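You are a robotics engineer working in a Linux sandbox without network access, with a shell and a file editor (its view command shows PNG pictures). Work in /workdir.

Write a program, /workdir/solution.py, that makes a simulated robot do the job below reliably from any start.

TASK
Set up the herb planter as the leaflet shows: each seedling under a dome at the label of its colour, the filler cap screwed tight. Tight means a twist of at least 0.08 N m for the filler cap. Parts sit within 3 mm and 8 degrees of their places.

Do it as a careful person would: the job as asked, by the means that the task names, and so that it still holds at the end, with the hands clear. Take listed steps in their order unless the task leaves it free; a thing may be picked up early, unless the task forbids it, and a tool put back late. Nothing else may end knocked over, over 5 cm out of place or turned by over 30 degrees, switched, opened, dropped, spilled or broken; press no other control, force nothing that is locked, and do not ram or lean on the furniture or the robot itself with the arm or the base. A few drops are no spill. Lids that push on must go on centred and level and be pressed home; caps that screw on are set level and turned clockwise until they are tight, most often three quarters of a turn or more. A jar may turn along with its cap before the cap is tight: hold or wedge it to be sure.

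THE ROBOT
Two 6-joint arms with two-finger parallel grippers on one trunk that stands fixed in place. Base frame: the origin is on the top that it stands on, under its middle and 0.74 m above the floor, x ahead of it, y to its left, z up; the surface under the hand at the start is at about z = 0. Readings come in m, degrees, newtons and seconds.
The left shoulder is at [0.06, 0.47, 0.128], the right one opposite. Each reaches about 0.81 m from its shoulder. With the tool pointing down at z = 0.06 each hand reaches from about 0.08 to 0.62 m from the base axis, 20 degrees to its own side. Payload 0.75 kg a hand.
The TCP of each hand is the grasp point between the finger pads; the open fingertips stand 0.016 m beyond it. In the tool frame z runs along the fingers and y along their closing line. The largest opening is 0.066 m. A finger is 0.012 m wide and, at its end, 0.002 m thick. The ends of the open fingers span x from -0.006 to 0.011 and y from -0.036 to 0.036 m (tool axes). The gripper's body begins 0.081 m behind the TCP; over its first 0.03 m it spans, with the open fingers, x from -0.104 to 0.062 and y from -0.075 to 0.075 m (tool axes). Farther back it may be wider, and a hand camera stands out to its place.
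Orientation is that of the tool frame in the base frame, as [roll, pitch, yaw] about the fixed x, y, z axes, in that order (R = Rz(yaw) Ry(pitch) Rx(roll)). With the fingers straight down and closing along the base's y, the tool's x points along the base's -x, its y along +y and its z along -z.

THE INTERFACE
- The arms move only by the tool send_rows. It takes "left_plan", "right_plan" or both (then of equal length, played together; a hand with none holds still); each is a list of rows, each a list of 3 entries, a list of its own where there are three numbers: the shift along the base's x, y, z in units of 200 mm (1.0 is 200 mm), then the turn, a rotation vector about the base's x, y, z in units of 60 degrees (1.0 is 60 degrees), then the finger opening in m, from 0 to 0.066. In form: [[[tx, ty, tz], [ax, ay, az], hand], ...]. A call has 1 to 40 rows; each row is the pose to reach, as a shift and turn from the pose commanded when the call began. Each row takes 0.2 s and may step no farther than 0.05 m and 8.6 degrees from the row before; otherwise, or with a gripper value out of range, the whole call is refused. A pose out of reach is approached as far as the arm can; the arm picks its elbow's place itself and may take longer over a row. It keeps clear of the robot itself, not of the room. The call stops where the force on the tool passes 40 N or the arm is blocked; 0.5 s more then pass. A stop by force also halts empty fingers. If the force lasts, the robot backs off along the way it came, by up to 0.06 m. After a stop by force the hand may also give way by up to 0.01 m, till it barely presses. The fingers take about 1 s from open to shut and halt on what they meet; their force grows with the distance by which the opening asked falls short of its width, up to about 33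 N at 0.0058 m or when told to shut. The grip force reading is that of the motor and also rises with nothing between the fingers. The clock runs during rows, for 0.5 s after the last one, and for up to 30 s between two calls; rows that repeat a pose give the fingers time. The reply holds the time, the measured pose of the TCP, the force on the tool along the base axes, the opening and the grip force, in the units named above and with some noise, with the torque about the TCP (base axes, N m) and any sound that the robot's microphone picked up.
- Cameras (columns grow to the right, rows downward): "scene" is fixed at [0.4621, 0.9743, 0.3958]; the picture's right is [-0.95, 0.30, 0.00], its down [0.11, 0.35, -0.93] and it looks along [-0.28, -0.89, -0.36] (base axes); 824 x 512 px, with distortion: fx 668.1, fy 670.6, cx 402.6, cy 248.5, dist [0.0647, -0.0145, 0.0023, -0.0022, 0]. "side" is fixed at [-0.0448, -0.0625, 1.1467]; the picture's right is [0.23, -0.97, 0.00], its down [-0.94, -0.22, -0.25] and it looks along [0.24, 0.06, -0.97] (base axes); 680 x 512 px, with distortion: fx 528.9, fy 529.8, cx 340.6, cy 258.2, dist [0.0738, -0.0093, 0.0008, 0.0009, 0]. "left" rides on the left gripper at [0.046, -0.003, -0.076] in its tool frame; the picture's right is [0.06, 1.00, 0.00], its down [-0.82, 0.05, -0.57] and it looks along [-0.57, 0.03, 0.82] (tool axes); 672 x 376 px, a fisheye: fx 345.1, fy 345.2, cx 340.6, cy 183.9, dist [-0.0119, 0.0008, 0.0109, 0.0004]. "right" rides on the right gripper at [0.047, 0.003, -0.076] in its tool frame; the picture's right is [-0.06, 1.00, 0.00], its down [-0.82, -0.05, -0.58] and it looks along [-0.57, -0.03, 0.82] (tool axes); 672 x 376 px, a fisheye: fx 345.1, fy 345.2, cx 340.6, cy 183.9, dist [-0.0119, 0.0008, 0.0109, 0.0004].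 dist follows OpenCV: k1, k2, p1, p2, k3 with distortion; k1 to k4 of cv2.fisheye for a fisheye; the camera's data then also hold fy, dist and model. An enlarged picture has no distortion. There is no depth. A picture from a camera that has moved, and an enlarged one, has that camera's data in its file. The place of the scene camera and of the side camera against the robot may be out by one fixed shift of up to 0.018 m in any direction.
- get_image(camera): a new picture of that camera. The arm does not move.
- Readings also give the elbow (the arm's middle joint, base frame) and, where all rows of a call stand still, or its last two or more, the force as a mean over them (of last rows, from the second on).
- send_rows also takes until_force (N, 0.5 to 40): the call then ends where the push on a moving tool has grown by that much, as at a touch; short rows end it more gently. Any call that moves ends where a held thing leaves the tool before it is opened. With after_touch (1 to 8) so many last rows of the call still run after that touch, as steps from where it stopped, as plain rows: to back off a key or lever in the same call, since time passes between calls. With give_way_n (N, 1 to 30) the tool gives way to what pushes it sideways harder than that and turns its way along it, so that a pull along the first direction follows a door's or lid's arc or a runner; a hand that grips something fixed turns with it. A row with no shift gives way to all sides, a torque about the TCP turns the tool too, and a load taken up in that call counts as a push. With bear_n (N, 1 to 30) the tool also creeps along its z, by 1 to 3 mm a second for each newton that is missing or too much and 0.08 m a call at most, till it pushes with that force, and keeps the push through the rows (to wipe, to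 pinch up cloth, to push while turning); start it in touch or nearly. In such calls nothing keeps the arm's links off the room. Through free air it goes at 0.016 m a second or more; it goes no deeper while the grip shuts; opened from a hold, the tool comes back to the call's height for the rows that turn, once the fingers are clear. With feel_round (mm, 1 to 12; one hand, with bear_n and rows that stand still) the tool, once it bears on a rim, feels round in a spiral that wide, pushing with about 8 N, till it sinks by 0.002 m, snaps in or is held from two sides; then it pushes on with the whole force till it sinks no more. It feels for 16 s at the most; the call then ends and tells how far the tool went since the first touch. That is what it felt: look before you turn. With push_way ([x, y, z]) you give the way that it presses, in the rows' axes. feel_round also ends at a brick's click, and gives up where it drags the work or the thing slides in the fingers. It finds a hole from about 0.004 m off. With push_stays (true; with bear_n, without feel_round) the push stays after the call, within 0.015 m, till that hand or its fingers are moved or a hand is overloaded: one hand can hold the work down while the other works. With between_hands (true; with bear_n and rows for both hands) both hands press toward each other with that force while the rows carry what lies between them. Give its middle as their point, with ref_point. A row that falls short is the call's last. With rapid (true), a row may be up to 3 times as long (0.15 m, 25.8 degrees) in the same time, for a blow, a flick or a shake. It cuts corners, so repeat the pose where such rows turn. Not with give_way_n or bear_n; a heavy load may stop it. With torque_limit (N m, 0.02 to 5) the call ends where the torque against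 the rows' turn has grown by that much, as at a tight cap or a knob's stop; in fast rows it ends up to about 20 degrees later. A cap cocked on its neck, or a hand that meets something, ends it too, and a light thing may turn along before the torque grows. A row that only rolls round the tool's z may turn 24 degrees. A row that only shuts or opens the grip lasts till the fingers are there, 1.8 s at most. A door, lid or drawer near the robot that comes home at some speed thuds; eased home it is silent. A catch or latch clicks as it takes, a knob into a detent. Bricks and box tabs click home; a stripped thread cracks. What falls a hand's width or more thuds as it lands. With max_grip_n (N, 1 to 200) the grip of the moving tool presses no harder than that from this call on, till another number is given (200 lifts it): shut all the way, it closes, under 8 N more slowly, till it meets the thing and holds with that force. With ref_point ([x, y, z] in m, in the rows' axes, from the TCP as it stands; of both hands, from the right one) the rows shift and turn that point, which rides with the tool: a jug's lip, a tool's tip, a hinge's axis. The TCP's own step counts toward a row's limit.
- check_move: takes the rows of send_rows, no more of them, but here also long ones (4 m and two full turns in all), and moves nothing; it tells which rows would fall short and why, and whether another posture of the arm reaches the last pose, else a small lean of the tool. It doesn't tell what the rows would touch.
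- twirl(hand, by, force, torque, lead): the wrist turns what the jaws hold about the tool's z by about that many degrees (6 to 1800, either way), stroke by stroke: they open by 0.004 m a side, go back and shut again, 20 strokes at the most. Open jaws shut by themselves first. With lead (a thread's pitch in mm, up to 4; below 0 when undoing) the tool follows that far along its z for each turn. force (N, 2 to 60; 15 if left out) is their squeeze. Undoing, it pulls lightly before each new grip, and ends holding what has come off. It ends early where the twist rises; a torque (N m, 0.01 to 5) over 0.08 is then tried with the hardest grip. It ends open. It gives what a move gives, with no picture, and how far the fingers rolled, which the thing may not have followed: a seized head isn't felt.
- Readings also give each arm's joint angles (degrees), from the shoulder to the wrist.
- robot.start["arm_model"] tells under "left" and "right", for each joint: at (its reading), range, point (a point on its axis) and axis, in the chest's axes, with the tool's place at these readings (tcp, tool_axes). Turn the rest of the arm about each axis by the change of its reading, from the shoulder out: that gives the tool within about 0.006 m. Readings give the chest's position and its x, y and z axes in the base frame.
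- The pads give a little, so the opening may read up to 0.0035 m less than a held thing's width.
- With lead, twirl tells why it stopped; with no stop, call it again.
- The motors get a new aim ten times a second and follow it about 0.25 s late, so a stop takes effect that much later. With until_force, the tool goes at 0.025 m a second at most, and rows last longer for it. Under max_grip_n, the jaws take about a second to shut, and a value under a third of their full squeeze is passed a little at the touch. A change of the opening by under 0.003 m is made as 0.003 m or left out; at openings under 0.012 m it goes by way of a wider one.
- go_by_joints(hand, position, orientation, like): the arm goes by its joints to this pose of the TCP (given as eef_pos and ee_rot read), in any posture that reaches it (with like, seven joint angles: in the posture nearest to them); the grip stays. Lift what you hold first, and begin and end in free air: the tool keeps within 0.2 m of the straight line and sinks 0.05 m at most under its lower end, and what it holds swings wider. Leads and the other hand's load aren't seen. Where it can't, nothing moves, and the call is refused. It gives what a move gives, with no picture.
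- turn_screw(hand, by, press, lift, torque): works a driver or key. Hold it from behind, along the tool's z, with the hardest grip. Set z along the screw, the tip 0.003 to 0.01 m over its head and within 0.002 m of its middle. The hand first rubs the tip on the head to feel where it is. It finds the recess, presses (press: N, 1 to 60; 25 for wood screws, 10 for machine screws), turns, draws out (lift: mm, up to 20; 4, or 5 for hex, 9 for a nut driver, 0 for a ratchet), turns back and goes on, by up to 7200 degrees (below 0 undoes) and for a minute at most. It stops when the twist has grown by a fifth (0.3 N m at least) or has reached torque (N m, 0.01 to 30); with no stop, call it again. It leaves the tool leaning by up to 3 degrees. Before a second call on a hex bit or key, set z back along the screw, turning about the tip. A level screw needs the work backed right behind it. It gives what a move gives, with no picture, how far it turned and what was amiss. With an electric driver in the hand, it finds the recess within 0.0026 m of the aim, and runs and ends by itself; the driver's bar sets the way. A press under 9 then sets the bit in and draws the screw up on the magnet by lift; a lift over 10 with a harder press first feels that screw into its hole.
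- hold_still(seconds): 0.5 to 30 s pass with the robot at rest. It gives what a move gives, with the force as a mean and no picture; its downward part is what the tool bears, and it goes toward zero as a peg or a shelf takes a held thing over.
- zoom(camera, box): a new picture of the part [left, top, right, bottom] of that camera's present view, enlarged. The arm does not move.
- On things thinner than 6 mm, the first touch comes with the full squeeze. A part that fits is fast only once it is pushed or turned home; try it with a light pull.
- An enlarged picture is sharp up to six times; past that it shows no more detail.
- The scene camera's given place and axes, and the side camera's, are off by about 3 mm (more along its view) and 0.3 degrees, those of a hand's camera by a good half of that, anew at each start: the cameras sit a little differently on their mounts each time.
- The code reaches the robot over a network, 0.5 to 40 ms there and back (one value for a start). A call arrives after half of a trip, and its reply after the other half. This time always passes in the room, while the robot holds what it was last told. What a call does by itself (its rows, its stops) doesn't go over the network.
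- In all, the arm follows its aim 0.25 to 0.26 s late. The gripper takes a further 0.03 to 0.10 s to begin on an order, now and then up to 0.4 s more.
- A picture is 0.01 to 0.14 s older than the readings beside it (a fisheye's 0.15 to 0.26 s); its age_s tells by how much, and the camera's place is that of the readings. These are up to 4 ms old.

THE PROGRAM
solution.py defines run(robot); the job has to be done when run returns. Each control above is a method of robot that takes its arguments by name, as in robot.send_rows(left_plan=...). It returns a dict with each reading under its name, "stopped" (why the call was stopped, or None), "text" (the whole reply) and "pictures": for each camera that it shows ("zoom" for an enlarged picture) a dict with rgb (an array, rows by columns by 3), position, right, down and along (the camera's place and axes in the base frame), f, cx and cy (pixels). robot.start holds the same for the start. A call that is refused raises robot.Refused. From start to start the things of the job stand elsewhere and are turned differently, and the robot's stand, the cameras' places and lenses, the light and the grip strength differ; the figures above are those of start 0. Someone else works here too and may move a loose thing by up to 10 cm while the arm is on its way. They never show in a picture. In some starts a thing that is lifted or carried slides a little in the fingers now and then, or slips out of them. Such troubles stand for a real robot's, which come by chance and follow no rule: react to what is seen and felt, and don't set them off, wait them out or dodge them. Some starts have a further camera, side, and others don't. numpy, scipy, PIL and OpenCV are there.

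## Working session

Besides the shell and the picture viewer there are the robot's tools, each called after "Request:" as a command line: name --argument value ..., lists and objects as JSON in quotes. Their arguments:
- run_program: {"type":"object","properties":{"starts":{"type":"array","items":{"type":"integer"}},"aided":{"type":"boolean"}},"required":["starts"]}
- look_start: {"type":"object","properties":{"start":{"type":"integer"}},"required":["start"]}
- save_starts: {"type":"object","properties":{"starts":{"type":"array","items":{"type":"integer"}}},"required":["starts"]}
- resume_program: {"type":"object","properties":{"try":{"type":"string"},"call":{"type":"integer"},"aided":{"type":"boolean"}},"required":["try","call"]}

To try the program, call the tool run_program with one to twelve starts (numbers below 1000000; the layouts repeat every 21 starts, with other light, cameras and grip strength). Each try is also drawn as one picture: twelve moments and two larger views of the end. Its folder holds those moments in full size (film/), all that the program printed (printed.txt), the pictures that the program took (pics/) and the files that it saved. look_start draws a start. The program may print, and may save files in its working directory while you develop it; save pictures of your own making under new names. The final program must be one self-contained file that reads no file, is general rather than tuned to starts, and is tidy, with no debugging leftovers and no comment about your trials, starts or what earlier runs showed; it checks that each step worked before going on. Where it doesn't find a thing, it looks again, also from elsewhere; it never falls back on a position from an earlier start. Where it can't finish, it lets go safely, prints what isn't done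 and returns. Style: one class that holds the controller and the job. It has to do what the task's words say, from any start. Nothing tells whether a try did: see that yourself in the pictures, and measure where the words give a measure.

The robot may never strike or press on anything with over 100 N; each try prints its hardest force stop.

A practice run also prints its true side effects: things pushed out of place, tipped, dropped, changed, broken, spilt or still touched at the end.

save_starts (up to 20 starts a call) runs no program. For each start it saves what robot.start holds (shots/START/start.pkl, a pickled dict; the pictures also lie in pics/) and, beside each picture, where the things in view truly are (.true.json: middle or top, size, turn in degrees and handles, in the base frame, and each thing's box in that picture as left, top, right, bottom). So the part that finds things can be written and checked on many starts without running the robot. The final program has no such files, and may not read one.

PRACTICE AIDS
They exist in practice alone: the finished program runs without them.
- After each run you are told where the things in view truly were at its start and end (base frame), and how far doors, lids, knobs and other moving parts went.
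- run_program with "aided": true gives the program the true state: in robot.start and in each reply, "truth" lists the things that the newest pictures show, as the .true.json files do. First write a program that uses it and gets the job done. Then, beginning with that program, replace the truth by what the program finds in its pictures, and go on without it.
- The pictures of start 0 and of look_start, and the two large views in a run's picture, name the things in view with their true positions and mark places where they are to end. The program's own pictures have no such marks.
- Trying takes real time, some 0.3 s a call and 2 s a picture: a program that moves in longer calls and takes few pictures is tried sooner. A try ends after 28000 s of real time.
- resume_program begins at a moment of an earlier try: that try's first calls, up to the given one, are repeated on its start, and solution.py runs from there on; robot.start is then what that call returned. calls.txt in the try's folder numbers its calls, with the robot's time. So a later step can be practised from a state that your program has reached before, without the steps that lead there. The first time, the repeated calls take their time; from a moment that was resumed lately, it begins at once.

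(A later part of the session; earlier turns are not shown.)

```bash
cd /workdir && cat src/e_ways.py && sed -n 1,230p src/f_planter.py
```

```text
# ------------------------------------------------------------------ how each part is found and handled

# The colour that gives a thing away, that patch's height and width (mm), and the share of its edges that must show.
CUES = {"deck": ("wood", 14, 90, 0.62), "tank": ("white", 35, 100, 0.62), "hood": ("white", 18, 30, 0.62),
        "stand": ("wood", 28, 60, 0.7), "tray": ("black", 24, 50, 0.6), "cap": ("blue", 14, 30, 0.65),
        "float": ("red", 55, 8, 0.65), "cup": ("black", 40, 50, 0.55), "dome": ("white", 66, 14, 0.65),
        "post": ("mirror", 80, 20, 0.55), "sleeve": ("white", 34, 30, 0.55), "leaflet": ("white", 0, 100, 0.4),
        **{herb: (herb, 46, 12, 0.5) for herb in HERBS}}
# How many turns about its own z leave a thing the same; round things count as 24.
SYMMETRY = {"deck": 1, "hood": 1, "leaflet": 1, "tank": 2, "tray": 2, "post": 2, "stand": 4}
LOOSE = ("stand", "hood", "tray", "cap", "float", *HERBS, *(f"{kind} {k}" for kind in ("cup", "dome") for k in (1, 2, 3)))
# How far a thing may have gone unnoticed: standing, in the fingers, and the planter as a whole.
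NUDGE, SLIP, SHOVE = spread((6, 6, 2), (2, 2, 4)), spread((3, 3, 4), (6, 6, 2)), spread((6, 6, 0.1), (0.02, 0.02, 2))
WEIGHT = {"deck": 0.21, "hood": 0.12}  # against that of the arm; the other parts weigh next to nothing
SAFE_HEIGHT = 0.18  # above all things; the arms keep to it while one is not found
FINGERTIP = np.array([3.5, 0, 17]) * MM
TIGHT, CAP_PITCH = 0.13, 3.3  # the twist that the cap must stand (N m), and how far it sinks in a turn (mm)


def handling(kind, floor, width, force, entry, rise, slack, at=(0, 0)):
    """How a part is gripped and fitted. floor is the lowest that the fingers go on it, and width its measure along
    y, or along x and y if both serve. It meets its seat entry above home, where it may be slack off the middle,
    and is free at rise (all mm)."""
    count = SYMMETRY.get(kind, 24)
    grips = []
    for yaw in np.arange(0, 360 / count, 180 / np.size(width)) * DEG:
        for lean in np.arange(-60, 61, 7.5) * DEG:
            axes = tool_axes(yaw, lean)
            touch = axes @ [3.5 + np.clip(lean / (8 * DEG), -2, 2), 0, 17]
            lowest = (FINGERS[0]["points"] @ axes[2]).min() / MM
            grips.append(frame(np.array([at[0] - touch[0], at[1] - touch[1], floor - lowest]) * MM, axes))
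    return dict(grips=np.array(grips), turns=joint(2, np.arange(count) * 2 * np.pi / count), width=np.multiply(width, MM),
                opening=min(WIDE_OPEN, (np.max(width) + 20) * MM), force=force, entry=entry * MM, rise=rise * MM,
                slack=slack * MM, point=np.array([*at, floor + 5]) * MM, hover=SHAPES[kind]["high"][2] + (22 - floor) * MM)


HANDLING = {"float": handling("float", 69, 7.8, 25, 26, 78, 1.2),
            "deck": handling("deck", 18, 26, 200, 23, 45, 1.5, SOCKET),
            "cap": handling("cap", 3, 33.2, 20, 6, 30, 1.2),
            "cup": handling("cup", 41.5, 51.4, 15, 10, 50, 2.0),
            "dome": handling("dome", 58.5, 14, 20, 9, 55, 1.5),
            "post": handling("post", 132, 12, 200, 28, 45, 1.2),
            "hood": handling("hood", 15.5, (34, 26), 200, 26, 42, 1.2),
            **{herb: handling(herb, 46, 38.2, 15, 10, 58, 2.0) for herb in HERBS}}


def seat(at, height):
    return frame(np.array([*at, height]) * MM)


def hull_mask(view, things):
    """The pixels that things (shape, pose in the camera's axes) cover."""
    mask = np.zeros(view["rgb"].shape[:2], np.uint8)
    for model, pose in things:
        for piece in model["solids"]:
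            points = apply(pose, piece["skin"])
            points = points[points[:, 2] > 0.01]
            if len(points) > 2:
                cv2.fillConvexPoly(mask, cv2.convexHull(project(view["lens"], points).astype(np.int32)), 1)
    return cv2.dilate(mask, np.ones((7, 7), np.uint8)) > 0


def on_level(view, eye, pixels, height):
    """Where the rays of pixels, from a camera at frame eye, meet a level plane."""
    way = rays(view["lens"], pixels) @ eye[:3, :3].T
    return eye[:3, 3] + way * (eye[2, 3] - height) / np.maximum(-way[..., 2:], 1e-3)


def cue_spots(view, eye, kind, known):
    """Places on the table where a patch of a thing's colour shows that the known things do not explain."""
    colour, height, width, _ = CUES[kind]
    rows, columns = view["rgb"].shape[:2]
    grid = on_level(view, eye, np.stack(np.meshgrid(np.arange(2, columns, 4), np.arange(2, rows, 4)), -1), height * MM)
    inside = ((grid[..., :2] > TABLE[0]) & (grid[..., :2] < TABLE[1])).all(-1)
    inside &= np.linalg.norm(grid - eye[:3, 3], axis=-1) < 0.62
    patch = colour_map(view, COLOUR_ID[colour]) * ~hull_mask(view, known)
    patch *= cv2.resize(inside.astype(np.float32), (columns, rows))
    size = 0.3 * width * MM * view["lens"]["f"] / (1.15 * (eye[2, 3] - height * MM))
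    heat = cv2.GaussianBlur(patch, (0, 0), size) - 0.5 * cv2.GaussianBlur(patch, (0, 0), 3 * size)
    for _ in range(6 if width < 20 else 4):
        _, peak, _, pixel = cv2.minMaxLoc(heat)
        if peak < 0.15:
            return
        cv2.circle(heat, pixel, int(4 * size + 6), 0, -1)
        yield on_level(view, eye, pixel, height * MM)


def sweep(view, eye, model, poses, reach):
    """Shifts each of a model's poses over the table to where its outline fits best; the best come first."""
    stride = max(3 * MM, reach / 12)
    line_up = np.arange(-reach, reach + 1e-6, stride)
    shifts = np.stack(np.meshgrid(line_up, line_up, 0), -1).reshape(-1, 3)
    rng, lens, found = np.random.default_rng(0), view["lens"], []
    for T in poses:
        pose = inv(eye) @ T
        _, P, D, inner, outer, length = contour(model, inv(pose)[:3, 3], lens["f"])
        length = length * (inner != outer)
        pick = rng.choice(len(P), 70, p=length / length.sum())
        X = apply(pose, P[pick])
        normal = unit(project(lens, apply(pose, P[pick] + D[pick] * 1e-4)) - project(lens, X))[:, ::-1] * [-1, 1]
        gap = max(1.5, 0.8 * stride * lens["f"] / np.linalg.norm(X.mean(0)))
        score = outline_score(view, project(lens, X + (shifts @ eye[:3, :3])[:, None]), normal, inner[pick], gap)
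        found.append((score.max() / len(pick), moved(T, shifts[score.argmax()])))
    return sorted(found, key=lambda entry: -entry[0])


def band_colour(view, pose):
    """Which herb's colour the band of a seedling at this pose has."""
    eye = inv(pose)[:3, 3]
    angles = np.arctan2(eye[1], eye[0]) + np.linspace(-0.9, 0.9, 15)
    band = np.stack([19.1 * np.cos(angles), 19.1 * np.sin(angles), np.full(15, 46.0)], 1) * MM
    pixels = project(view["lens"], apply(pose, band))[None]
    votes = [sample(colour_map(view, COLOUR_ID[herb]), pixels).mean() for herb in HERBS]
    return HERBS[np.argmax(votes)] if max(votes) > 0.35 else None


class Planter:
    """The controller and the job.

    All that is known is kept as a tree of frames (arm bases, hands, cameras, things) with one covariance, so
    that each picture corrects both the things' places and the arms' own errors. A step that goes wrong raises
    RuntimeError; the job then looks again and tries anew.
    """

    def __init__(self, robot):
        self.robot, self.nodes, self.cov, self.arms = robot, {}, np.zeros((0, 0)), {}
        self.floor, self.labels, self.shapes, self.gone, self.done = SAFE_HEIGHT, None, dict(SHAPES), set(), []
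        self.fixtures = [(MAST, np.eye(4))]
        for hand in HANDS:
            shoulder = frame(robot.start["chest position"] + np.array([0.06, 0.47 * SIDE[hand], 0]))
            mount = inv(read_frame(robot.start, hand)) @ camera_frame(robot.start["pictures"][hand])
            self.arms[hand] = dict(shoulder=shoulder, mount=mount, q=np.zeros(6), error=np.zeros(18), lead=np.zeros(12),
                                   lead_cov=np.zeros((18, 18)), opening=WIDE_OPEN, gain=np.ones(3), holds=None)
            self.fixtures.append((ARM_BASE, frame(shoulder[:3, 3] * [1, 1, 0])))
            self.add(hand + " base", "table", shoulder, spread((8, 2.5, 2), (0.15, 0.3, 0.01)))
            self.add(hand, hand + " base", np.eye(4), np.diag(JOINT_ERROR ** 2))
            self.add(hand + " camera", hand, mount, spread(1.9, 0.2))
        self.read(robot.start)
        for hand in HANDS:
            self.guess_command(hand)

    # -------------------------------------------------------------- what is known

    def add(self, name, parent, pose, cov, kind=None):
        """Enters a frame that rides on its parent and is known within cov."""
        if name not in self.nodes:
            size = len(self.cov)
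            self.cov = np.pad(self.cov, (0, len(cov)))
            self.nodes[name] = dict(at=slice(size, size + len(cov)), J=np.eye(6))
        node = self.nodes[name]
        node.update(parent=parent, pose=pose, kind=kind, shape=self.shapes.get(kind))
        self.cov[node["at"]] = self.cov[:, node["at"]] = 0
        self.cov[node["at"], node["at"]] = cov

    def place(self, name):
        return np.eye(4) if name == "table" else self.place(self.nodes[name]["parent"]) @ self.nodes[name]["pose"]

    def things(self):
        """The things whose place is known."""
        return [name for name, node in self.nodes.items() if node["kind"] and self.nodes[self.root(name)]["kind"]]

    def root(self, name):
        """The thing on the table, or in a hand, that a thing rides on."""
        parent = self.nodes[name]["parent"]
        return name if parent in ("table", *HANDS) else self.root(parent)

    def relation(self, a, b):
        """The pose of b in a's axes, and how it changes with the errors of all frames."""
        T, H = self.place(b), np.zeros((6, len(self.cov)))
        for name, sign in ((a, -1), (b, 1)):
            while name != "table":
                node = self.nodes[name]
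                H[:, node["at"]] += sign * adjoint(inv(T) @ self.place(name)) @ node["J"]
                name = node["parent"]
        return inv(self.place(a)) @ T, H

    def attach(self, name, parent):
        """Lets a thing ride on another from now on."""
        node = self.nodes[name]
        node["pose"], H = self.relation(parent, name)
        node["parent"] = parent
        self.cov[node["at"]] = H @ self.cov
        self.cov[:, node["at"]] = self.cov @ H.T

    def turn_frame(self, name, angle):
        """Turns the frame of a thing that looks the same either way."""
        node, A = self.nodes[name], adjoint(frame(yaw=-angle))
        node["pose"] = node["pose"] @ frame(yaw=angle)
        self.cov[node["at"]] = A @ self.cov[node["at"]]
        self.cov[:, node["at"]] = self.cov[:, node["at"]] @ A.T

    def loosen(self, name, cov):
        at = self.nodes[name]["at"]
        self.cov[at, at] += cov

    def correct(self, change):
        for name, node in self.nodes.items():
            if name in self.arms:
                self.arms[name]["error"] += change[node["at"]]
                self.pose_hand(name)
            else:
                node["pose"] = node["pose"] @ step(change[node["at"]])

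    def observe(self, a, b, info, vector):
        """Takes in a measurement of b's motion against a, given as information matrix and vector."""
        before, total = self.relation(a, b)[0], np.zeros(len(self.cov))
        for _ in range(3):
            T, H = self.relation(a, b)
            gain = self.cov @ H.T @ np.linalg.inv(np.eye(6) + info @ H @ self.cov @ H.T)
            change = gain @ (vector - info @ (motion(before, T) - H @ total)) - total
            self.correct(change)
            total += change
            if np.abs(change).max() < 2e-3:
                break
        self.cov -= gain @ info @ H @ self.cov
        self.cov = (self.cov + self.cov.T) / 2

    def constrain(self, a, b, rows, offsets, deviations):
        """Takes in that b's motion against a, along each of rows, is about that offset."""
        weighted = np.array(rows, float).T / np.square(deviations)
        self.observe(a, b, weighted @ rows, weighted @ offsets)

    def doubt(self, a, b):
        """The standard deviation of b's origin against a, across b's z."""
        H = self.relation(a, b)[1][:2]
        return np.sqrt(np.linalg.eigvalsh(H @ self.cov @ H.T)[-1])

    def pose_hand(self, hand):
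        arm, node = self.arms[hand], self.nodes[hand]
        offset, sag, play = arm["error"].reshape(3, 6)
        arm["bias"] = offset + sag * arm["lever"] + play
        node["pose"], J = forward(arm["q"] + arm["bias"])
        node["J"] = np.hstack([J, J * arm["lever"], J])

    def read(self, reply):
        """Takes in the readings; what was known of a joint's play fades as the joint turns."""
        for hand, arm in self.arms.items():
            arm["tool"] = read_frame(reply, hand)
            q = inverse(inv(arm["shoulder"]) @ arm["tool"])
            kept = np.exp(-np.maximum(np.abs(q - arm["q"]) - 0.1 * DEG, 0) / (4 * DEG))
            at = np.arange(12, 18) + self.nodes[hand]["at"].start
            self.cov[at] *= kept[:, None]
            self.cov[:, at] *= kept
            self.cov[at, at] += (1 - kept ** 2) * JOINT_ERROR[12:] ** 2
            arm["error"][12:] *= kept
            arm.update(q=q, lever=leverage(q), width=reply[hand + "_grip_width"])
            self.pose_hand(hand)

    # -------------------------------------------------------------- room to move

    def posture(self, hand, tools):
        """The joint readings at which the tool truly is at these frames."""
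        return inverse(inv(self.place(hand + " base")) @ tools) - self.arms[hand]["bias"]

    def body(self, hand, q):
        """The frames of upper arm, forearm and tool at these joint readings."""
        frames = links(q + self.arms[hand]["bias"])
        return [self.place(hand + " base") @ frames[k] for k in (1, 2, -1)]

    def arm_shapes(self, hand):
        upper, fore, tool = self.body(hand, self.arms[hand]["q"])
        fingers = [(finger, tool @ T) for finger, T in finger_frames(self.arms[hand]["width"])]
        return [(LINK, upper), (LINK, fore), (PALM, tool)] + fingers

    def standing(self, without=()):
        return [(self.nodes[name]["shape"], self.place(name)) for name in self.things() if name not in without]

    def obstacles(self, hand, without=()):
        return self.standing((self.arms[hand]["holds"], *without)) + self.fixtures + self.arm_shapes(OTHER[hand])

    def room(self, hand, q):
        """How near the arm, with what it holds, comes to anything at each of these postures."""
        arm = self.arms[hand]
        points = hand_points(arm["width"])
        if arm["holds"]:
            node = self.nodes[arm["holds"]]
            points = np.vstack([points, apply(node["pose"], node["shape"]["points"])])
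        _, fore, tool = self.body(hand, q)
        points = np.concatenate([carried(tool, points), carried(fore, LINK["points"])], -2)
        return np.minimum(clearance(points, self.obstacles(hand)), points[..., 2].min(-1) - self.floor)

    def route(self, hand, goal):
        """The postures to pass on the way to goal, and the least room on that way."""
        start, best = self.arms[hand]["q"], None
        first, last = self.room(hand, np.array([start, goal]))
        for height, radius in ((None, 0), (0.25, 1), (0.32, 1), (0.39, 1), (0.32, 0.36), (0.45, 0.33), (0.45, 0.22)):
            corners = [start, goal]
            if height:
                corners[1:1] = raised(start, height, radius), raised(goal, height, radius)
            path = np.vstack([np.linspace(a, b, 2 + int(np.abs(b - a) @ SWING / 0.02))
                              for a, b in zip(corners, corners[1:])])
            gone = np.r_[0, np.cumsum(np.abs(np.diff(path, axis=0)) @ SWING)]
            wanted = np.minimum(np.minimum(first + 0.15 * gone, last + 0.15 * (gone[-1] - gone)) - 0.003, 0.025)
            spare = (self.room(hand, path) - wanted).min()
            if best is None or spare > best[1]:
                best = corners[1:], spare
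            if spare >= 0:
                break
        return best

    # -------------------------------------------------------------- moving

    def call(self, control, **arguments):
        try:
            reply = getattr(self.robot, control)(**arguments)
        except self.robot.Refused as refusal:
            raise RuntimeError(f"{control} was refused: {refusal}") from None
        if "left_eef_pos" in reply:
            self.read(reply)
        return reply

    def leads(self, hand, q):
        """How far each joint's command must lead it to bear its load, and how much further to turn it."""
        arm = self.arms[hand]
        load = leverage(q) * (1 + (WEIGHT.get(arm["holds"], 0.02) if arm["holds"] else 0))
        return SAG[0] + SAG[1] * load + arm["lead"][:6], FRICTION[0] + FRICTION[1] * np.abs(load) + arm["lead"][6:]

    def guess_command(self, hand):
        """Rows count from the commanded pose, which is not told: at the start and after a stop it is guessed."""
        arm = self.arms[hand]
        arm["command"], J = forward(arm["q"] + 0.7 * self.leads(hand, arm["q"])[0])
        J[:3] = arm["command"][:3, :3] @ J[:3]
        arm["lead_cov"] = np.diag(np.r_[np.zeros(6), LEAD_ERROR] ** 2)
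        arm["lead_cov"][:6, :6] = (J * (np.array([0.2, 0.5, 0.3, 0.2, 0.25, 0.3]) * DEG) ** 2) @ J.T

    def learn_leads(self, hand, turned, missed, way):
        """Corrects the commanded pose and the leads by what the joints that were led fell short in free air."""
        arm, led = self.arms[hand], way != 0
        kept = np.r_[np.ones(6), np.full(12, np.exp(-np.abs(turned) @ SWING / 0.4))]
        arm["lead"] *= kept[6:]
        cov = arm["lead_cov"] * np.outer(kept, kept) + np.diag((1 - kept ** 2) * np.r_[np.zeros(6), LEAD_ERROR] ** 2)
        T, J = forward(arm["q"])
        to_joints = np.linalg.inv(np.vstack([T[:3, :3] @ J[:3], J[3:]]))[led]
        H = np.hstack([-to_joints, np.eye(6)[led], np.diag(way)[led]])
        expected = H @ cov @ H.T + to_joints @ spread(0.55, 0.15) @ to_joints.T + np.eye(led.sum()) * (0.04 * DEG) ** 2
        expected *= max(1, missed[led] @ np.linalg.solve(expected, missed[led]) / 20)
        gain = cov @ H.T @ np.linalg.inv(expected)
        change = gain @ missed[led]
        arm["command"] = moved(arm["command"], change[:3]) @ frame(R=rot(change[3:6]))
        arm["lead"] += change[6:]
        arm["lead_cov"] = cov - gain @ H @ cov

    def send(self, hand, aims, **options):
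        """Commands joint angles one after the other, as rows of the tool's poses; returns the last reply."""
        arm, tools = self.arms[hand], []
        for before, aim in zip([inverse(arm["command"]), *aims], aims):
```

```bash
cd /workdir && sed -n 231,492p src/f_planter.py
```

```text
            d = motion(*links(np.array([before, aim]))[-1])
            count = int(max(np.linalg.norm(d[:3]) / 0.042, np.linalg.norm(d[3:]) / (7.8 * DEG))) + 1
            tools += list(links(np.linspace(before, aim, count + 1)[1:])[-1])
        while tools:
            origin, rows = arm["command"], []
            while tools and len(rows) < 40:
                turn = rotvec(tools[0][:3, :3] @ origin[:3, :3].T)
                if np.linalg.norm(turn) > 160 * DEG:
                    break
                arm["command"] = tools.pop(0)
                shift = (arm["command"] - origin)[:3, 3]
                rows.append([(shift / 0.2).tolist(), (turn / (60 * DEG)).tolist(), arm["opening"]])
            reply = self.call("send_rows", **{hand + "_plan": rows}, **options)
            if reply["stopped"] or "out of reach" in reply["text"]:
                self.guess_command(hand)
                if "torque_limit" in options and "torque" in str(reply["stopped"]):
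                    return reply
                raise RuntimeError(f"the {hand} arm was stopped: {reply['stopped'] or 'out of reach'}")
        return reply

    def follow(self, hand, path, free=True, **options):
        """Moves through postures, leading each joint; in free air it learns from where the arm comes to rest."""
        start = reached = self.arms[hand]["q"]
        way, aims = np.zeros(6), []
        for q in path:
            turning = np.abs(q - reached) > 0.025 * DEG
            way, reached = np.where(turning, np.sign(q - reached), way), np.where(turning, q, reached)
            sag, friction = self.leads(hand, reached)
            aims.append(reached + sag + way * friction)
        reply = self.send(hand, aims + [aims[-1], aims[-1], aims[-1] - way * friction * EASE_OFF], **options)
        if free and way.any():
            self.learn_leads(hand, reached - start, reached - self.arms[hand]["q"], way)
        return reply

    def travel(self, hand, goal):
        """Goes to a posture, over and round what is in the way."""
        corners, spare = self.route(hand, goal)
        if spare < -0.012:
            raise RuntimeError(f"no free way for the {hand} arm")
        path, last = [], self.arms[hand]["q"]
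        for corner in corners:
            turn = np.abs(corner - last)
            if turn.max() > 0.02 * DEG or corner is corners[-1]:
                steps = max(turn @ SWING / 0.05, np.sqrt(turn @ SWING / 0.005), turn.max() / (7 * DEG))
                path += [last + (corner - last) * share for share in eased(steps)]
                last = corner
        self.follow(hand, path)

    def steer(self, hand, goal, free=True, stride=0.012):
        """Takes the tool straight to a frame nearby; returns the shift that is still missing."""
        start = self.place(hand)
        d = motion(start, goal)
        shares = eased(max(np.linalg.norm(d[:3]) / stride, np.linalg.norm(d[3:]) / (5 * DEG)))
        self.follow(hand, self.posture(hand, np.array([start @ step(d * share) for share in shares])), free)
        return goal[:3, 3] - self.place(hand)[:3, 3]

    def settle(self, hand, goal, sideways, upward, tip=(0, 0, 0), free=True):
        """Steers to a frame till a point that rides on the tool is that near its place; returns what is missing."""
        for _ in range(4):
            self.steer(hand, goal, free)
            missing = apply(goal, tip) - apply(self.place(hand), tip)
            if np.linalg.norm(missing[:2]) < sideways and abs(missing[2]) < upward or not free and missing[2] < -0.003:
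                break
        return missing

    def grip(self, hand, opening, **options):
        """Opens or shuts the fingers, with the push taken off the joints."""
        arm = self.arms[hand]
        arm["opening"] = float(opening)
        self.send(hand, [arm["q"] + self.leads(hand, arm["q"])[0]] * (4 if opening else 9), **options)

    def park(self, hand):
        home = self.posture(hand, frame([0.28, 0.44 * SIDE[hand], 0.3], tool_axes(0)))
        if np.abs(home - self.arms[hand]["q"]).max() > 8 * DEG:
            self.travel(hand, home)

    def make_way(self, hand):
        """Parks the other arm, and this one first if it bars that."""
        try:
            self.park(OTHER[hand])
        except RuntimeError:
            self.park(hand)
            self.park(OTHER[hand])

    # -------------------------------------------------------------- looking

    def look(self, hand, point=None, span=0.1):
        """A picture of the hand's camera; with a point, an enlarged one of that much around it."""
        arm = self.arms[hand]
        if point is None:
            picture = self.call("get_image", camera=hand)["pictures"][hand]
            gain = table_gain(picture["rgb"])
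            arm["gain"] = arm["gain"] if gain is None else gain
        else:
            lens = self.robot.start["pictures"][hand]
            point, size = apply(inv(self.place(hand + " camera")), point), np.array(lens["rgb"].shape[1::-1])
            half = np.clip(span / 2 * lens["f"] / np.linalg.norm(point), 45, 180)
            middle = np.clip(project(lens, point), half, size - half)
            box = [int(value) for value in (*(middle - half), *(middle + half))]
            picture = self.call("zoom", camera=hand, box=box)["pictures"]["zoom"]
        return dict(rgb=(picture["rgb"] * arm["gain"]).astype(np.float32), lens=picture, maps={}, hand=hand,
                    blur=1.0 if point is None else 1.5, turn=inv(camera_frame(picture)) @ arm["tool"] @ arm["mount"])

    def eye(self, view):
        return self.place(view["hand"] + " camera") @ inv(view["turn"])

    def in_sight(self, view, things):
        """Of things (shape, place), those that a view may show, with their poses in its axes."""
        into, lens, near = inv(self.eye(view)), view["lens"], []
        field = np.hypot(lens["cx"], lens["cy"]) / lens["f"]
        for model, T in things:
            middle = apply(into @ T, model["middle"])
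            distance = np.linalg.norm(middle)
            if distance < model["radius"] or np.arccos(middle[2] / distance) < field + np.arcsin(model["radius"] / distance):
                near.append((model, into @ T))
        return near

    def robot_shapes(self, view):
        return self.fixtures + self.arm_shapes(OTHER[view["hand"]]) + self.arm_shapes(view["hand"])[-2:]

    def measure(self, view, name, leeway):
        """Fits a thing in a view, allowing for that much more than is known of its place."""
        T, H = self.relation(view["hand"] + " camera", name)
        others = self.in_sight(view, self.standing([name]) + self.robot_shapes(view) + [(WALLS, np.eye(4))])
        known = H @ self.cov @ H.T
        found = fit(view, self.nodes[name]["shape"], view["turn"] @ T, known + leeway, others)
        if found is None or found["edges"]["weight"].sum() < 14:
            return None
        soften = np.linalg.inv(np.eye(6) + 0.12 * found["info"] @ spread(0.15, 0.08)) * 0.12
        info, vector = soften @ found["info"], soften @ found["vector"]
        surprise = vector @ (np.linalg.solve(info + np.linalg.inv(spread(40, 30)), vector)
                             - np.linalg.solve(np.eye(6) + known @ info, known @ vector))
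        return dict(found, info=info, vector=vector, surprise=surprise,
                    good=found["share"] > CUES[self.nodes[name]["kind"]][3])

    def track(self, view, name, leeway=None):
        """Corrects a thing's place from a view: True if it is seen, False if it is not where it should show, and
        None if the view does not show that place. With leeway it may have moved by that much."""
        found = self.measure(view, name, spread(0.4, 0.3))
        if found and leeway is not None:
            farther = self.measure(view, name, leeway)
            if farther and farther["share"] > found["share"] + 0.08:
                found = farther
        if not found or not found["good"]:
            if found and found["share"] < 0.15 and found["shown"] > 0.7 and self.nodes[name]["parent"] == "table":
                self.gone.add(name)
            return found and False
        self.gone.discard(name)
        if found["surprise"] > 22:
            if leeway is None:
                return False
            self.loosen(name, leeway)
        self.observe(view["hand"] + " camera", name, found["info"], found["vector"])
        return True

    def find_tips(self, view):
        """Corrects the camera's place on the hand from the open fingertips."""
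        T, H = self.relation(view["hand"] + " camera", view["hand"])
        found = fit(view, TIPS, view["turn"] @ T, H @ self.cov @ H.T + spread(0.3, 0.05))
        if found and found["share"] > 0.75:
            soften = np.linalg.inv(np.eye(6) + 0.3 * found["info"] @ spread((0.3, 0.2, 0.5), 0.2)) * 0.3
            self.observe(view["hand"] + " camera", view["hand"], soften @ found["info"], soften @ found["vector"])

    def viewpoint(self, hand, point, distance, slant=25 * DEG, bearing=None, about=()):
        """A posture from which the camera sees a point past all things but those that the look is about, as near
        to that distance, that slant from upright and that bearing as it can."""
        yaws, slants, distances = [a.ravel() for a in np.meshgrid(
            np.arange(24) * 15 * DEG, np.arange(-35, 76, 10) * DEG, distance * np.array([0.8, 1, 1.25, 1.6, 2.1]))]
        sights = np.stack([np.sin(slants) * np.cos(yaws), np.sin(slants) * np.sin(yaws), -np.cos(slants)], 1)
        eyes = point - sights * distances[:, None]
        tools = joint(2, yaws) @ joint(1, SIGHT - slants) @ frame(R=tool_axes(0))
        tools[:, :3, 3] = eyes - tools[:, :3, :3] @ self.nodes[hand + " camera"]["pose"][:3, 3]
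        q = self.posture(hand, tools)
        cost = (strain(q) + 4 * np.log(distances / distance) ** 2 + ((np.abs(slants) - slant) / (25 * DEG)) ** 2
                + 0.6 * np.abs(q - self.arms[hand]["q"]) @ SWING)
        if bearing is not None:
            cost += 2 * np.sin(yaws - bearing) ** 2
        order = np.argsort(cost)[:np.isfinite(cost).sum()]
        screens = self.obstacles(hand, about)
        for some in np.array_split(order, len(order) // 25 + 1) if len(order) else ():
            lines = eyes[some, None] + (point - eyes[some, None]) * np.linspace(0, 0.9, 30)[:, None]
            for k in some[(self.room(hand, q[some]) > 0.03) & (clearance(lines, screens) > 0.008)][:4]:
                if self.route(hand, q[k])[1] > -0.005:
                    return q[k]
        raise RuntimeError("no place to look from")

    def inspect(self, hand, point, distance, **wishes):
        """Goes to where the hand's camera sees a point, and takes a picture."""
        posture = self.viewpoint(hand, np.array(point, float), distance, **wishes)
        self.arms[hand]["opening"] = WIDE_OPEN
        self.travel(hand, posture)
        return self.look(hand)

    def nearer_hand(self, point):
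        """The empty hand on a point's side, with the other arm out of its way."""
        hand = min(HANDS, key=lambda hand: (bool(self.arms[hand]["holds"]), -SIDE[hand] * point[1]))
        self.make_way(hand)
        return hand

    # -------------------------------------------------------------- planning

    def grip_costs(self, hand, name, poses, careful):
        """The cost of each grip (or of the one it has), and the best turn for it, on a part at each of these poses."""
        model, how = self.nodes[name]["shape"], HANDLING[self.nodes[name]["kind"]]
        grips = inv(self.nodes[name]["pose"])[None] if self.arms[hand]["holds"] == name else how["grips"]
        tools = poses[:, None, None] @ how["turns"] @ grips[:, None]
        above = tools.copy()
        above[..., 2, 3] += max(how["rise"], how["hover"])
        q = self.posture(hand, tools)
        slant = np.arccos(np.clip(-tools[..., 2, 2], -1, 1))
        cost = strain(q) + 0.5 * strain(self.posture(hand, above)) + (slant / (40 * DEG)) ** 2
        cost += 0.1 * np.abs(q[..., 5]) + 0.3 * (tools[..., 2, 0] < -0.1)
        for k, pose in enumerate(poses) if careful else ():
            able = np.isfinite(cost[k])
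            if able.any():
                others = self.standing([name]) + self.fixtures
                fingers = carried(tools[k][able], hand_points(how["opening"])[len(PALM["points"]):])
                rest = np.concatenate([carried(tools[k][able], PALM["points"]),
                                       carried(self.body(hand, q[k][able])[1], LINK["points"])], 1)
                cost[k][able] += crowding(fingers, others, 0.3 * MM, 6 * MM)
                cost[k][able] += crowding(rest, others + [(model, pose)], 5 * MM, 25 * MM)
        return cost.min(-1), cost.argmin(-1)

    def free_spots(self, name):
        """Poses on the table where a part could be put down."""
        node = self.nodes[name]
        yaws = np.arange(0, 360, 15) * DEG if node["kind"] in SYMMETRY else [0]
        spots = np.array([frame([x, y, 0], yaw=yaw) for x in np.arange(0.08, 0.58, 0.03)
                          for y in np.arange(-0.45, 0.46, 0.03) for yaw in yaws])
        points = node["shape"]["points"]
        points = points[np.unique((points / 0.025).round(), axis=0, return_index=True)[1]]
        return spots[clearance(carried(spots, points), self.standing([name]) + self.fixtures) > 0.02]

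    def plan(self, name, goal):
        """How to take a part to its goal, or else to a spot on the table from where it can be taken there: cost,
        hand, the tool's frame in the part's axes, and that spot."""
        ends = {hand: self.grip_costs(hand, name, np.array([self.place(name), goal]), True) for hand in HANDS}
        how = HANDLING[self.nodes[name]["kind"]]

        def way(cost, hand, grip, spot=None):
            return dict(cost=cost, hand=hand, hold=how["turns"][ends[hand][1][0, grip]] @ how["grips"][grip], spot=spot)

        best = min((way(cost, hand, grip) for hand in HANDS for grip, cost in enumerate(ends[hand][0].sum(0))),
                   key=lambda option: option["cost"])
        if best["cost"] < RELAY_COST + 1:
            return best
        spots = self.free_spots(name)

        def legs(poses, careful):
            totals = np.array([self.grip_costs(hand, name, poses, careful)[0][:, None] + ends[hand][0] for hand in HANDS])
            return totals.min((0, 3)).sum(1) + RELAY_COST, totals[:, 0, 0]

        hopes = legs(spots, False)[0] if len(spots) else []
        for k in np.argsort(hopes)[:60]:
            if hopes[k] > best["cost"] - 0.3:
                break
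            (cost,), first = legs(spots[k:k + 1], True)
            if cost < best["cost"]:
                side, grip = np.unravel_index(first.argmin(), first.shape)
                best = way(cost, HANDS[side], grip, spots[k])
        return best
```

```bash
cd /workdir && cat src/g_job.py
```

```text
    # -------------------------------------------------------------- finding things

    def review(self, view, apart=()):
        """Corrects the places of the standing things in a view; tells for each whether it is seen."""
        eye, seen = self.eye(view)[:3, 3], {}
        for name in self.things():
            node, T = self.nodes[name], self.place(name)
            if name in ("leaflet", *apart) or node["parent"] in HANDS or np.linalg.norm(T[:3, 3] - eye) > 0.5:
                continue
            if self.in_sight(view, [(node["shape"], T)]):
                seen[name] = self.track(view, name)
        return seen

    def candidates(self, view, kind, level):
        """Fits of a thing that stands at this level, the best one for each patch of its colour in a view."""
        model, (colour, _, width, needed), eye = self.shapes[kind], CUES[kind], self.eye(view)
        alike = [(other, T) for other, T in self.standing() if other is SHAPES["leaflet"] or colour in other["colours"]]
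        others = self.in_sight(view, self.standing() + self.robot_shapes(view))
        H = self.relation("table", view["hand"] + " camera")[1][3:]
        skew_view = np.sqrt(np.trace(H @ self.cov @ H.T) / 3) / DEG + 0.3
        count = SYMMETRY.get(kind, 36)
        for spot in cue_spots(view, moved(eye, -UP * level), kind, self.in_sight(view, alike + self.robot_shapes(view))):
            poses = [frame([*spot[:2], level], yaw=yaw * DEG) @ frame(-model["middle"] * [1, 1, 0])
                     for yaw in range(0, 360 // count, 10)]
            ranked = sweep(view, eye, model, poses, model["radius"] * 0.9 if width > 20 else 0.03)
            fits = []
            for score, T in ranked[:4 if count == 1 else 2]:
                if score > 0.25:
                    leeway = spread((6, 6, 2 + 4 * skew_view), (skew_view, skew_view, 4 if count < 36 else 0.01))
                    fits.append(fit(view, model, inv(eye) @ T, leeway, others))
            fits = [found for found in fits if found and found["share"] > needed + 0.05 and found["shown"] > 0.55
                    and found["pinned"] > 0.06 * found["length"]]
            if fits:
                yield max(fits, key=lambda found: found["share"] * found["length"])

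    def search(self, view, name):
        """Looks in a view for a thing on the table, or for the planter by its deck."""
        kind = name.split()[0]
        sign, offset = ("deck", self.nodes["deck"]["pose"]) if name == "tank" and "deck" in self.done else (kind, np.eye(4))
        for found in self.candidates(view, sign, offset[2, 3]):
            T = self.eye(view) @ found["pose"] @ inv(offset)
            level = frame([*T[:2, 3], 0.002 if kind in HERBS else 0], yaw=heading(T))
            inner = apply(level, SHAPES[kind]["middle"] + (SHAPES[kind]["corners"] - SHAPES[kind]["middle"]) * 0.6)
            taken = self.standing(["leaflet", *(["tray"] if kind in HERBS else HERBS if kind == "tray" else [])])
            if clearance(inner, taken + self.fixtures) < 0 or kind in HERBS and band_colour(view, found["pose"]) != kind:
                continue
            turn = heading(self.place(name)) - heading(T) if name in self.nodes else 0
            alike = frame(yaw=turn - wrap(turn, 2 * np.pi / SYMMETRY.get(kind, 24)))
            level, T = level @ alike, T @ alike
            self.add(name, "table", level, spread((80, 80, 2.5 if kind in HERBS else 0.2),
                                                  (0.15, 0.15, 20 if kind in SYMMETRY else 0.01)), kind)
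            self.constrain(view["hand"] + " camera", name, np.eye(6), motion(level, T), [4 * MM] * 3 + [2 * DEG] * 3)
            self.track(view, name if sign == kind else sign)
            return

    def find_leaflet(self, view):
        """The leaflet stands behind the deck; its place matters only for keeping clear of it."""
        eye, model = self.eye(view), SHAPES["leaflet"]
        poses = [frame([0.55, 0, 0], yaw=yaw * DEG) for yaw in range(-102, -77, 3)]
        others = self.in_sight(view, self.standing(["leaflet"]) + self.robot_shapes(view))
        found = fit(view, model, inv(eye) @ sweep(view, eye, model, poses, 0.18)[0][1],
                    spread((10, 8, 1), (0.5, 0.5, 2)), others)
        if found and found["length"] > self.nodes["leaflet"].get("length", 60) and found["share"] > CUES["leaflet"][3]:
            T = eye @ found["pose"]
            self.nodes["leaflet"].update(pose=frame([*T[:2, 3], 0], yaw=heading(T)), length=found["length"])

    def find_sleeve(self, bearing):
        """Turns the tank's frame so that its sleeve, a bright rim round a dark hole, is under the deck's small hole."""
        contrasts = []
        for side in (1, -1):
            home = seat(np.multiply(STEM_HOLE, side), 0)
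            top = apply(self.place("tank") @ home, UP * 0.034)
            view = self.inspect(self.nearer_hand(top), top, 0.24, slant=15 * DEG, bearing=bearing)
            self.review(view)
            pose, ring = inv(self.eye(view)) @ self.place("tank") @ home, SHAPES["sleeve"]["edges"]["P"]
            rim, hole = [sample(view["rgb"], project(view["lens"], apply(pose, ring * [k, k, 1]))[None]).sum(-1)
                         for k in (1.12, 0.8)]
            contrasts.append(np.percentile(np.log((rim + 9) / (hole + 9)), 35))
        self.note("sleeve", contrasts)
        if max(contrasts) > max(min(contrasts), 0) + 0.1:
            self.turn_frame("tank", np.pi * np.argmax(contrasts))
            self.add("sleeve", "tank", seat(STEM_HOLE, 0), spread((0.2, 0.2, 0.05), 0.01), "sleeve")

    def find_post(self, bearing):
        """The post stands in the middle of its stand, one way or the other."""
        top, shares = apply(self.place("stand"), UP * 0.15), []
        view = self.inspect(self.nearer_hand(top), top, 0.2, slant=30 * DEG, bearing=bearing)
        self.review(view)
        view = self.look(view["hand"], top, 0.09)
        for yaw in (0, np.pi / 2):
            self.add("post", "stand", frame([0, 0, 4 * MM], yaw=yaw), spread((0.5, 0.5, 0.3), (0.5, 0.5, 2)), "post")
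            found = self.measure(view, "post", spread(0.3, 0.1))
            shares.append(found["share"] if found else np.nan)
        self.nodes["post"].update(pose=frame([0, 0, 4 * MM], yaw=np.argmax(shares) * np.pi / 2), kind=None)
        self.note("post", shares)
        if np.max(shares) > max(np.min(shares) + 0.15, 0.6):
            self.nodes["post"]["kind"] = "post"
            self.track(view, "post")

    def read_labels(self, view):
        """The labels' colours along the deck; their lettering pales them, so they are told apart by rank."""
        pose = inv(self.eye(view)) @ self.place("deck")
        across = np.stack(np.meshgrid(np.arange(-24, 25, 2), np.arange(-59, -47, 2), 14), -1).reshape(-1, 3)
        pixels = project(view["lens"], apply(pose, (across + np.array([[[x, 0, 0]] for x, _ in HOLES])) * MM))
        colours = np.log(sample(view["rgb"], pixels).mean(1) + 4)
        red, blue = (colours[:, [0, 2]] - colours[:, [1]]).T
        places = [red.argmin(), blue.argmax(), blue.argmin()]
        if sorted(places) == [0, 1, 2] and red.min() < -0.08 and blue.max() > 0.04 and blue.min() < -0.8:
            self.labels = [HERBS[places.index(k)] for k in range(3)]
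            self.nodes["deck"]["shape"] = self.shapes["deck"] = deck_shape(self.labels)

    def missing(self):
        found = [name for name, node in self.nodes.items() if node["kind"]] + ["labels"] * bool(self.labels)
        return [name for name in ("deck", "labels", "tank", *LOOSE, "sleeve", "post") if name not in found]

    def take_in(self, view, wanted=("deck", "tank", *LOOSE)):
        """Learns all that a view tells about the things that are known and those that are missing."""
        self.review(view)
        for name in wanted:
            if name in self.missing() and (name == "deck" or "deck" in self.nodes):
                self.search(view, name)
        if "deck" in self.things() and not self.labels:
            self.read_labels(view)

    def survey(self):
        """Finds every part; the views of the planter, from several sides, also show the arms' errors."""
        self.add("leaflet", "table", frame([0.5, 0, 0], yaw=-np.pi / 2), spread(0.01, 0.01), "leaflet")
        for hand in HANDS:
            self.park(hand)
        for hand in HANDS:
            for x, distance, slant, bearing in ((0.43, 0.4, 20, 0), (0.25, 0.36, 10, 0), (0.36, 0.36, 35, 90), (0.33, 0.34, 25, -45)):
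                view = self.inspect(hand, (x, 0, 0.01), distance, slant=slant * DEG, bearing=bearing * SIDE[hand] * DEG)
                self.find_tips(view)
                self.take_in(view, ["deck", "tank"])
                if x > 0.4 and "deck" in self.things():
                    self.find_leaflet(view)
            for x, y in ((0.4, 0.36), (0.26, 0.3), (0.12, 0.26), (0.54, 0.4), (0.38, 0.56)):
                self.take_in(self.inspect(hand, (x, y * SIDE[hand], 0.03), 0.34, bearing=0))
            self.park(hand)

    def lose(self, name):
        """Notes that a thing, with what rides on it, is not where it was thought to be."""
        self.nodes[name]["kind"] = None
        self.gone.discard(name)
        return RuntimeError(f"the {name} is not where it was")

    def look_again(self, view, name):
        """Tries whether a lost thing shows at its old place after all, by itself or by what rides on it."""
        self.nodes[name]["kind"] = name.split()[0]
        if not self.track(view, "deck" if name == "tank" and "deck" in self.done else name, NUDGE):
            self.lose(name)

    def find_missing(self):
        """Looks for what is missing: from several sides where it was last, then all over the table."""
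        grid = [(x, y, 0.03) for y in (-0.5, -0.3, -0.1, 0.1, 0.3, 0.5) for x in (0.12, 0.3, 0.48)]
        tries = {}
        for name in list(self.gone):
            self.lose(name)
        while self.missing():
            self.floor, name = SAFE_HEIGHT, self.missing()[0]
            k = tries[name] = tries.get(name, -1) + 1
            if k > len(grid) + 6:
                return False
            bearing, known = k * 50 * DEG, "deck" if name == "labels" else name
            if name == "sleeve" and name not in self.nodes:
                self.find_sleeve(bearing)
            elif name == "post" and self.nodes.get(name, dict(parent="stand"))["parent"] == "stand":
                self.find_post(bearing)
            else:
                near = known in self.nodes and k < 6
                point = apply(self.place(known), SHAPES[known.split()[0]]["middle"]) if near else grid[k % len(grid)]
                view = self.inspect(self.nearer_hand(point), point, 0.28 + 0.08 * (k % 2), bearing=bearing, about=[known])
                if near and name in self.nodes:
                    self.look_again(view, name)
                self.take_in(view)
        self.floor = 0.0
        return True

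    def confirm(self, view, name):
        """Makes sure of a part's place in a close view."""
        if not self.track(view, name, NUDGE):
            if self.root(name) == "stand":
                self.lose("stand")
            raise self.lose(name)
        self.review(view, [name])

    def confirm_site(self, view, name):
        """Makes sure that the planter, of which this is a part, still stands where it did."""
        for leeway, play in ((SHOVE / 400, 0), (SHOVE / 10, 3), (SHOVE, 6)):
            self.loosen("tank", leeway)
            self.loosen(view["hand"], np.diag(np.r_[np.zeros(12), play * JOINT_ERROR[12:]] ** 2))
            seen = [result for other, result in self.review(view).items() if other in ("tank", "deck", name)]
            if True in seen or False not in seen:
                return
        raise self.lose("tank")

    # -------------------------------------------------------------- handling

    def close_on(self, hand, name, hold):
        """Comes down on a part and grips it, with the tool at frame hold in the part's axes."""
        arm, node = self.arms[hand], self.nodes[name]
        how, planned = HANDLING[node["kind"]], self.place(name)
        self.make_way(hand)
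        arm["opening"] = WIDE_OPEN
        self.travel(hand, self.posture(hand, moved(planned @ hold, UP * how["hover"])))
        self.confirm(self.look(hand), name)
        if np.linalg.norm(motion(planned, self.place(name))[:3]) > 0.012:
            raise RuntimeError(f"the {name} was moved")
        arm["opening"] = how["opening"]
        self.settle(hand, moved(self.place(name) @ hold, UP * (how["hover"] - 0.018)), 3 * MM, 3 * MM, FINGERTIP)
        self.confirm(self.look(hand), name)
        missing = self.settle(hand, self.place(name) @ hold, 1.2 * MM, 0.9 * MM, FINGERTIP, free=False)
        if np.linalg.norm(missing) > 3 * MM:
            raise RuntimeError(f"the fingers met something at the {name}")
        self.grip(hand, 0, max_grip_n=how["force"])
        if not -0.005 < arm["width"] - np.linalg.norm(hold[:2, 1] * how["width"]) < 0.002:
            raise RuntimeError(f"the {name} is not in the grip")

    def pick(self, hand, name, hold):
        """Grips a part and lifts it free."""
        node = self.nodes[name]
        how = HANDLING[node["kind"]]
        self.close_on(hand, name, hold)
        self.attach(name, hand)
        self.arms[hand]["holds"] = name
        self.loosen(name, spread((0.6, 2, 0.4), (1.5, 1.5, 2 if node["kind"] in SYMMETRY else 0.01)))
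        closing = node["pose"][1, :3]
        rows = [np.r_[closing, np.cross(how["point"], closing)], np.r_[0, 0, 0, np.cross(UP, closing)]]
        offsets = [-apply(node["pose"], how["point"])[1], -closing[2]]
        if node["kind"] in SYMMETRY:
            across = np.eye(3)[np.abs(closing[:2]).argmin()]
            rows, offsets = rows + [np.r_[0, 0, 0, np.cross(across, closing)]], offsets + [-closing @ across]
        self.constrain(hand, name, rows, offsets, [0.4 * MM, 1 * DEG, 0.7 * DEG][:len(rows)])
        self.steer(hand, moved(self.place(hand), UP * how["rise"]))

    def line_up(self, view, name, parent):
        """Corrects a held part's place in the fingers and that of its seat; tells whether the part is seen."""
        self.review(view) if parent == "table" else self.confirm_site(view, parent)
        return self.track(view, name, SLIP)

    def watch(self, hand, name, parent):
        """Lets the other hand look at a held part and its seat from the side."""
        foot = self.place(name)[:3, 3]
        self.line_up(self.inspect(OTHER[hand], foot, 0.2, slant=55 * DEG, about=[name, parent]), name, parent)
        self.line_up(self.look(OTHER[hand], foot, 0.11), name, parent)

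    def put(self, hand, name, parent, home, careful=False):
        """Sets the held part down at frame home in its parent's axes, and lets go."""
        arm, node = self.arms[hand], self.nodes[name]
        how = HANDLING[node["kind"]]
        entry = 0 if parent == "table" else how["entry"]
        cost, turn = self.grip_costs(hand, name, (self.place(parent) @ home)[None], True)
        if not np.isfinite(cost[0, 0]):
            raise RuntimeError(f"the {name} cannot be set down from this grip")
        self.turn_frame(name, -heading(how["turns"][turn[0, 0]]))

        def tool_at(height):
            return self.place(parent) @ moved(home, UP * height) @ inv(node["pose"])

        self.make_way(hand)
        self.travel(hand, self.posture(hand, tool_at(how["rise"])))
        self.loosen(name, spread(0.3, (0.5, 0.5, 0.01)))
        self.line_up(self.look(hand), name, parent)
        self.settle(hand, tool_at(entry + 0.009), 3 * MM, 3 * MM, node["pose"][:3, 3])
        seen = self.line_up(self.look(hand), name, parent)
        if parent != "table" and (careful or not seen or self.doubt(parent, name) > how["slack"] / 3):
            self.watch(hand, name, parent)
        self.settle(hand, tool_at(entry + 0.003), how["slack"] / 2, 1.5 * MM, node["pose"][:3, 3])
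        for height in np.linspace(entry + 0.003, -0.003, int(entry / 0.009 + 2.6))[1:]:
            self.steer(hand, tool_at(height), free=False)
            reached = motion(self.place(parent) @ home, self.place(name))[2]
            self.note("lower", name, height, reached)
            if reached > height + 0.0045:
                break
        if reached > 0.004:
            self.steer(hand, tool_at(how["rise"]), free=False)
            raise RuntimeError(f"the {name} does not go home")
        self.grip(hand, how["opening"])
        arm["holds"] = None
        if parent == "table":
            T = self.place(name)
            self.add(name, parent, frame([*T[:2, 3], 0], yaw=heading(T)),
                     spread((2, 2, 0.2), (0.15, 0.15, 1.5 if node["kind"] in SYMMETRY else 0.01)), node["kind"])
        else:
            self.attach(name, parent)
            self.loosen(name, spread((1, 1, 2), (2, 2, 1 if node["kind"] in SYMMETRY else 0.01)))
            self.constrain(parent, name, np.eye(6), motion(node["pose"], home), [0.8 * MM, 0.8 * MM, 2 * MM] + [1 * DEG] * 3)
            self.loosen(self.root(parent), SHOVE / 40)
        self.withdraw(hand, name)

    def withdraw(self, hand, name):
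        """Lifts the open hand off a part and looks how that stands."""
        self.steer(hand, moved(self.place(hand), UP * HANDLING[self.nodes[name]["kind"]]["hover"]))
        self.grip(hand, WIDE_OPEN)
        view = self.look(hand)
        self.review(view, [name])
        if not self.track(view, name, NUDGE):
            raise self.lose(name)

    def put_aside(self, hand):
        """Sets what a hand holds down on a free spot of the table."""
        name = self.arms[hand]["holds"]
        spots = self.free_spots(name)
        cost = self.grip_costs(hand, name, spots, False)[0][:, 0]
        spots = spots[np.argsort(cost + 3 * np.linalg.norm(spots[:, :3, 3] - self.place(name)[:3, 3], axis=1))[:40]]
        self.put(hand, name, "table", spots[self.grip_costs(hand, name, spots, True)[0][:, 0].argmin()])

    def note(self, *facts):
        pass

    def recover(self):
        """Brings both hands into free air after a step went wrong."""
        for hand, arm in self.arms.items():
            name = arm["holds"]
            if name:
                self.grip(hand, 0)
                if arm["width"] < HANDLING[name.split()[0]]["width"].min() - 0.005:
                    self.attach(name, "table")
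                    self.lose(name)
                    arm["holds"] = None
            if not arm["holds"] and arm["opening"] == 0:
                self.grip(hand, min(arm["width"] + 0.02, WIDE_OPEN))
            if self.room(hand, arm["q"]) < 0.012:
                self.steer(hand, moved(self.place(hand), UP * 0.04), free=False)

    # -------------------------------------------------------------- the job

    def steps(self):
        """Each part with what it goes on and its frame there, in the leaflet's order."""
        yield "float", "tank", seat(STEM_HOLE, 8)
        yield "deck", "tank", seat((0, 0), 64)
        yield "cap", "deck", seat(NECK, 18.5)
        for k in range(3):
            yield f"cup {k + 1}", "deck", seat(HOLES[k], -22)
        for k in range(3):
            yield (self.labels or HERBS)[k], f"cup {k + 1}", seat((0, 0), 4)
        for k in range(3):
            yield f"dome {k + 1}", f"cup {k + 1}", seat((0, 0), 39)
        yield "post", "deck", seat(SOCKET, 14)
        yield "hood", "post", seat((0, 0), 134)

    def seated(self, name, parent, home):
        if name not in self.things() or self.nodes[name]["parent"] != parent:
            return False
        off = motion(home, self.nodes[name]["pose"])
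        turn = off[3:] if name in SYMMETRY else off[3:5]
        return np.linalg.norm([*off[:2], max(off[2], 0)]) < 2.6 * MM and np.linalg.norm(turn) < 5 * DEG

    def install(self, name, parent, home, attempt):
        """Takes a part to its seat, or to a spot on the table from where that can be reached."""
        holders = [hand for hand in HANDS if self.arms[hand]["holds"]]
        if holders and attempt % 3:
            self.put(holders[0], name, parent, home, careful=True)
        elif holders:
            self.put_aside(holders[0])
        else:
            way = self.plan(name, self.place(parent) @ home)
            if not np.isfinite(way["cost"]):
                raise RuntimeError(f"no way to bring the {name} to its place")
            self.pick(way["hand"], name, way["hold"])
            self.put(way["hand"], name, *((parent, home) if way["spot"] is None else ("table", way["spot"])))

    def plan_stroke(self):
        """The hand, and its frame on the cap, from which it can turn farthest clockwise; with that angle."""
        yaws = -np.arange(72) * 10 * DEG
        holds = joint(2, yaws) @ frame([0, 0, 0.02], tool_axes(0))
        options = []
        for hand in HANDS:
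            q = self.posture(hand, self.place("cap") @ holds)
            others = self.standing(["cap", "deck", "tank"]) + self.fixtures
            cost = strain(q) + crowding(carried(self.place("cap") @ holds, hand_points(0.05)), others, 5 * MM, 20 * MM)
            for first in range(36):
                count = np.argmin((cost[first:] < 1.5) & (q[first:, 5] >= q[first, 5]) & (yaws[first] - yaws[first:] < 5.5))
                options.append((min(count, 25) - 10 * cost[first], hand, holds[first], (count - 1) * 10 * DEG))
        return max(options, key=lambda option: option[0])[1:]

    def screw_cap(self):
        """One stroke on the cap; True if the cap is then down on the deck and has twice stood the twist."""
        hand, hold, angle = self.plan_stroke()
        if angle < 30 * DEG:
            raise RuntimeError("no room to turn the cap")
        self.close_on(hand, "cap", hold)
        arm, start, stops = self.arms[hand], self.arms[hand]["q"], []
        sink = self.posture(hand, moved(self.place(hand), -UP * MM)) - start
        while len(stops) < 2 or stops[-1] - stops[-2] > 8 * DEG:
            turns = np.arange(arm["q"][5] - start[5], angle, 3 * DEG)[1:]
            path = [start + sink * (1 + CAP_PITCH * turn / (2 * np.pi)) + turn * np.eye(6)[5] for turn in turns]
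            if not path or not self.follow(hand, path, free=False, torque_limit=TIGHT)["stopped"]:
                stops = []
                break
            stops.append(arm["q"][5] - start[5])
        self.note("screw", (arm["q"][5] - start[5]) / DEG, np.array(stops) / DEG)
        self.grip(hand, HANDLING["cap"]["opening"])
        self.loosen("cap", spread((0.5, 0.5, 2), (1, 1, 0.01)))
        self.loosen("tank", SHOVE / 4)
        self.withdraw(hand, "cap")
        return bool(stops) and self.nodes["cap"]["pose"][2, 3] < 15.6 * MM

    def finish(self, name, parent, home):
        """Works at one step till it is done, making good what goes wrong; False if it cannot be done."""
        for attempt in range(14):
            try:
                if not self.find_missing():
                    return False
                if not self.seated(name, parent, home):
                    self.install(name, parent, home, attempt)
                if self.seated(name, parent, home) and (name != "cap" or self.screw_cap()):
                    return True
            except RuntimeError as trouble:
                print(f"{name}: {trouble}")
                self.recover()
        return False

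    def run(self):
        try:
            self.survey()
            for name, parent, home in self.steps():
                if not self.finish(name, parent, home):
                    break
                self.done.append(name)
            for hand in HANDS:
                if self.arms[hand]["holds"]:
                    self.put_aside(hand)
            for hand in HANDS:
                self.park(hand)
        except RuntimeError as trouble:
            print(trouble)
        left = [name for name, _, _ in self.steps() if name not in self.done]
        print("Not done: " + ", ".join(left) if left else "The planter is set up.")


def run(robot):
    Planter(robot).run()
```

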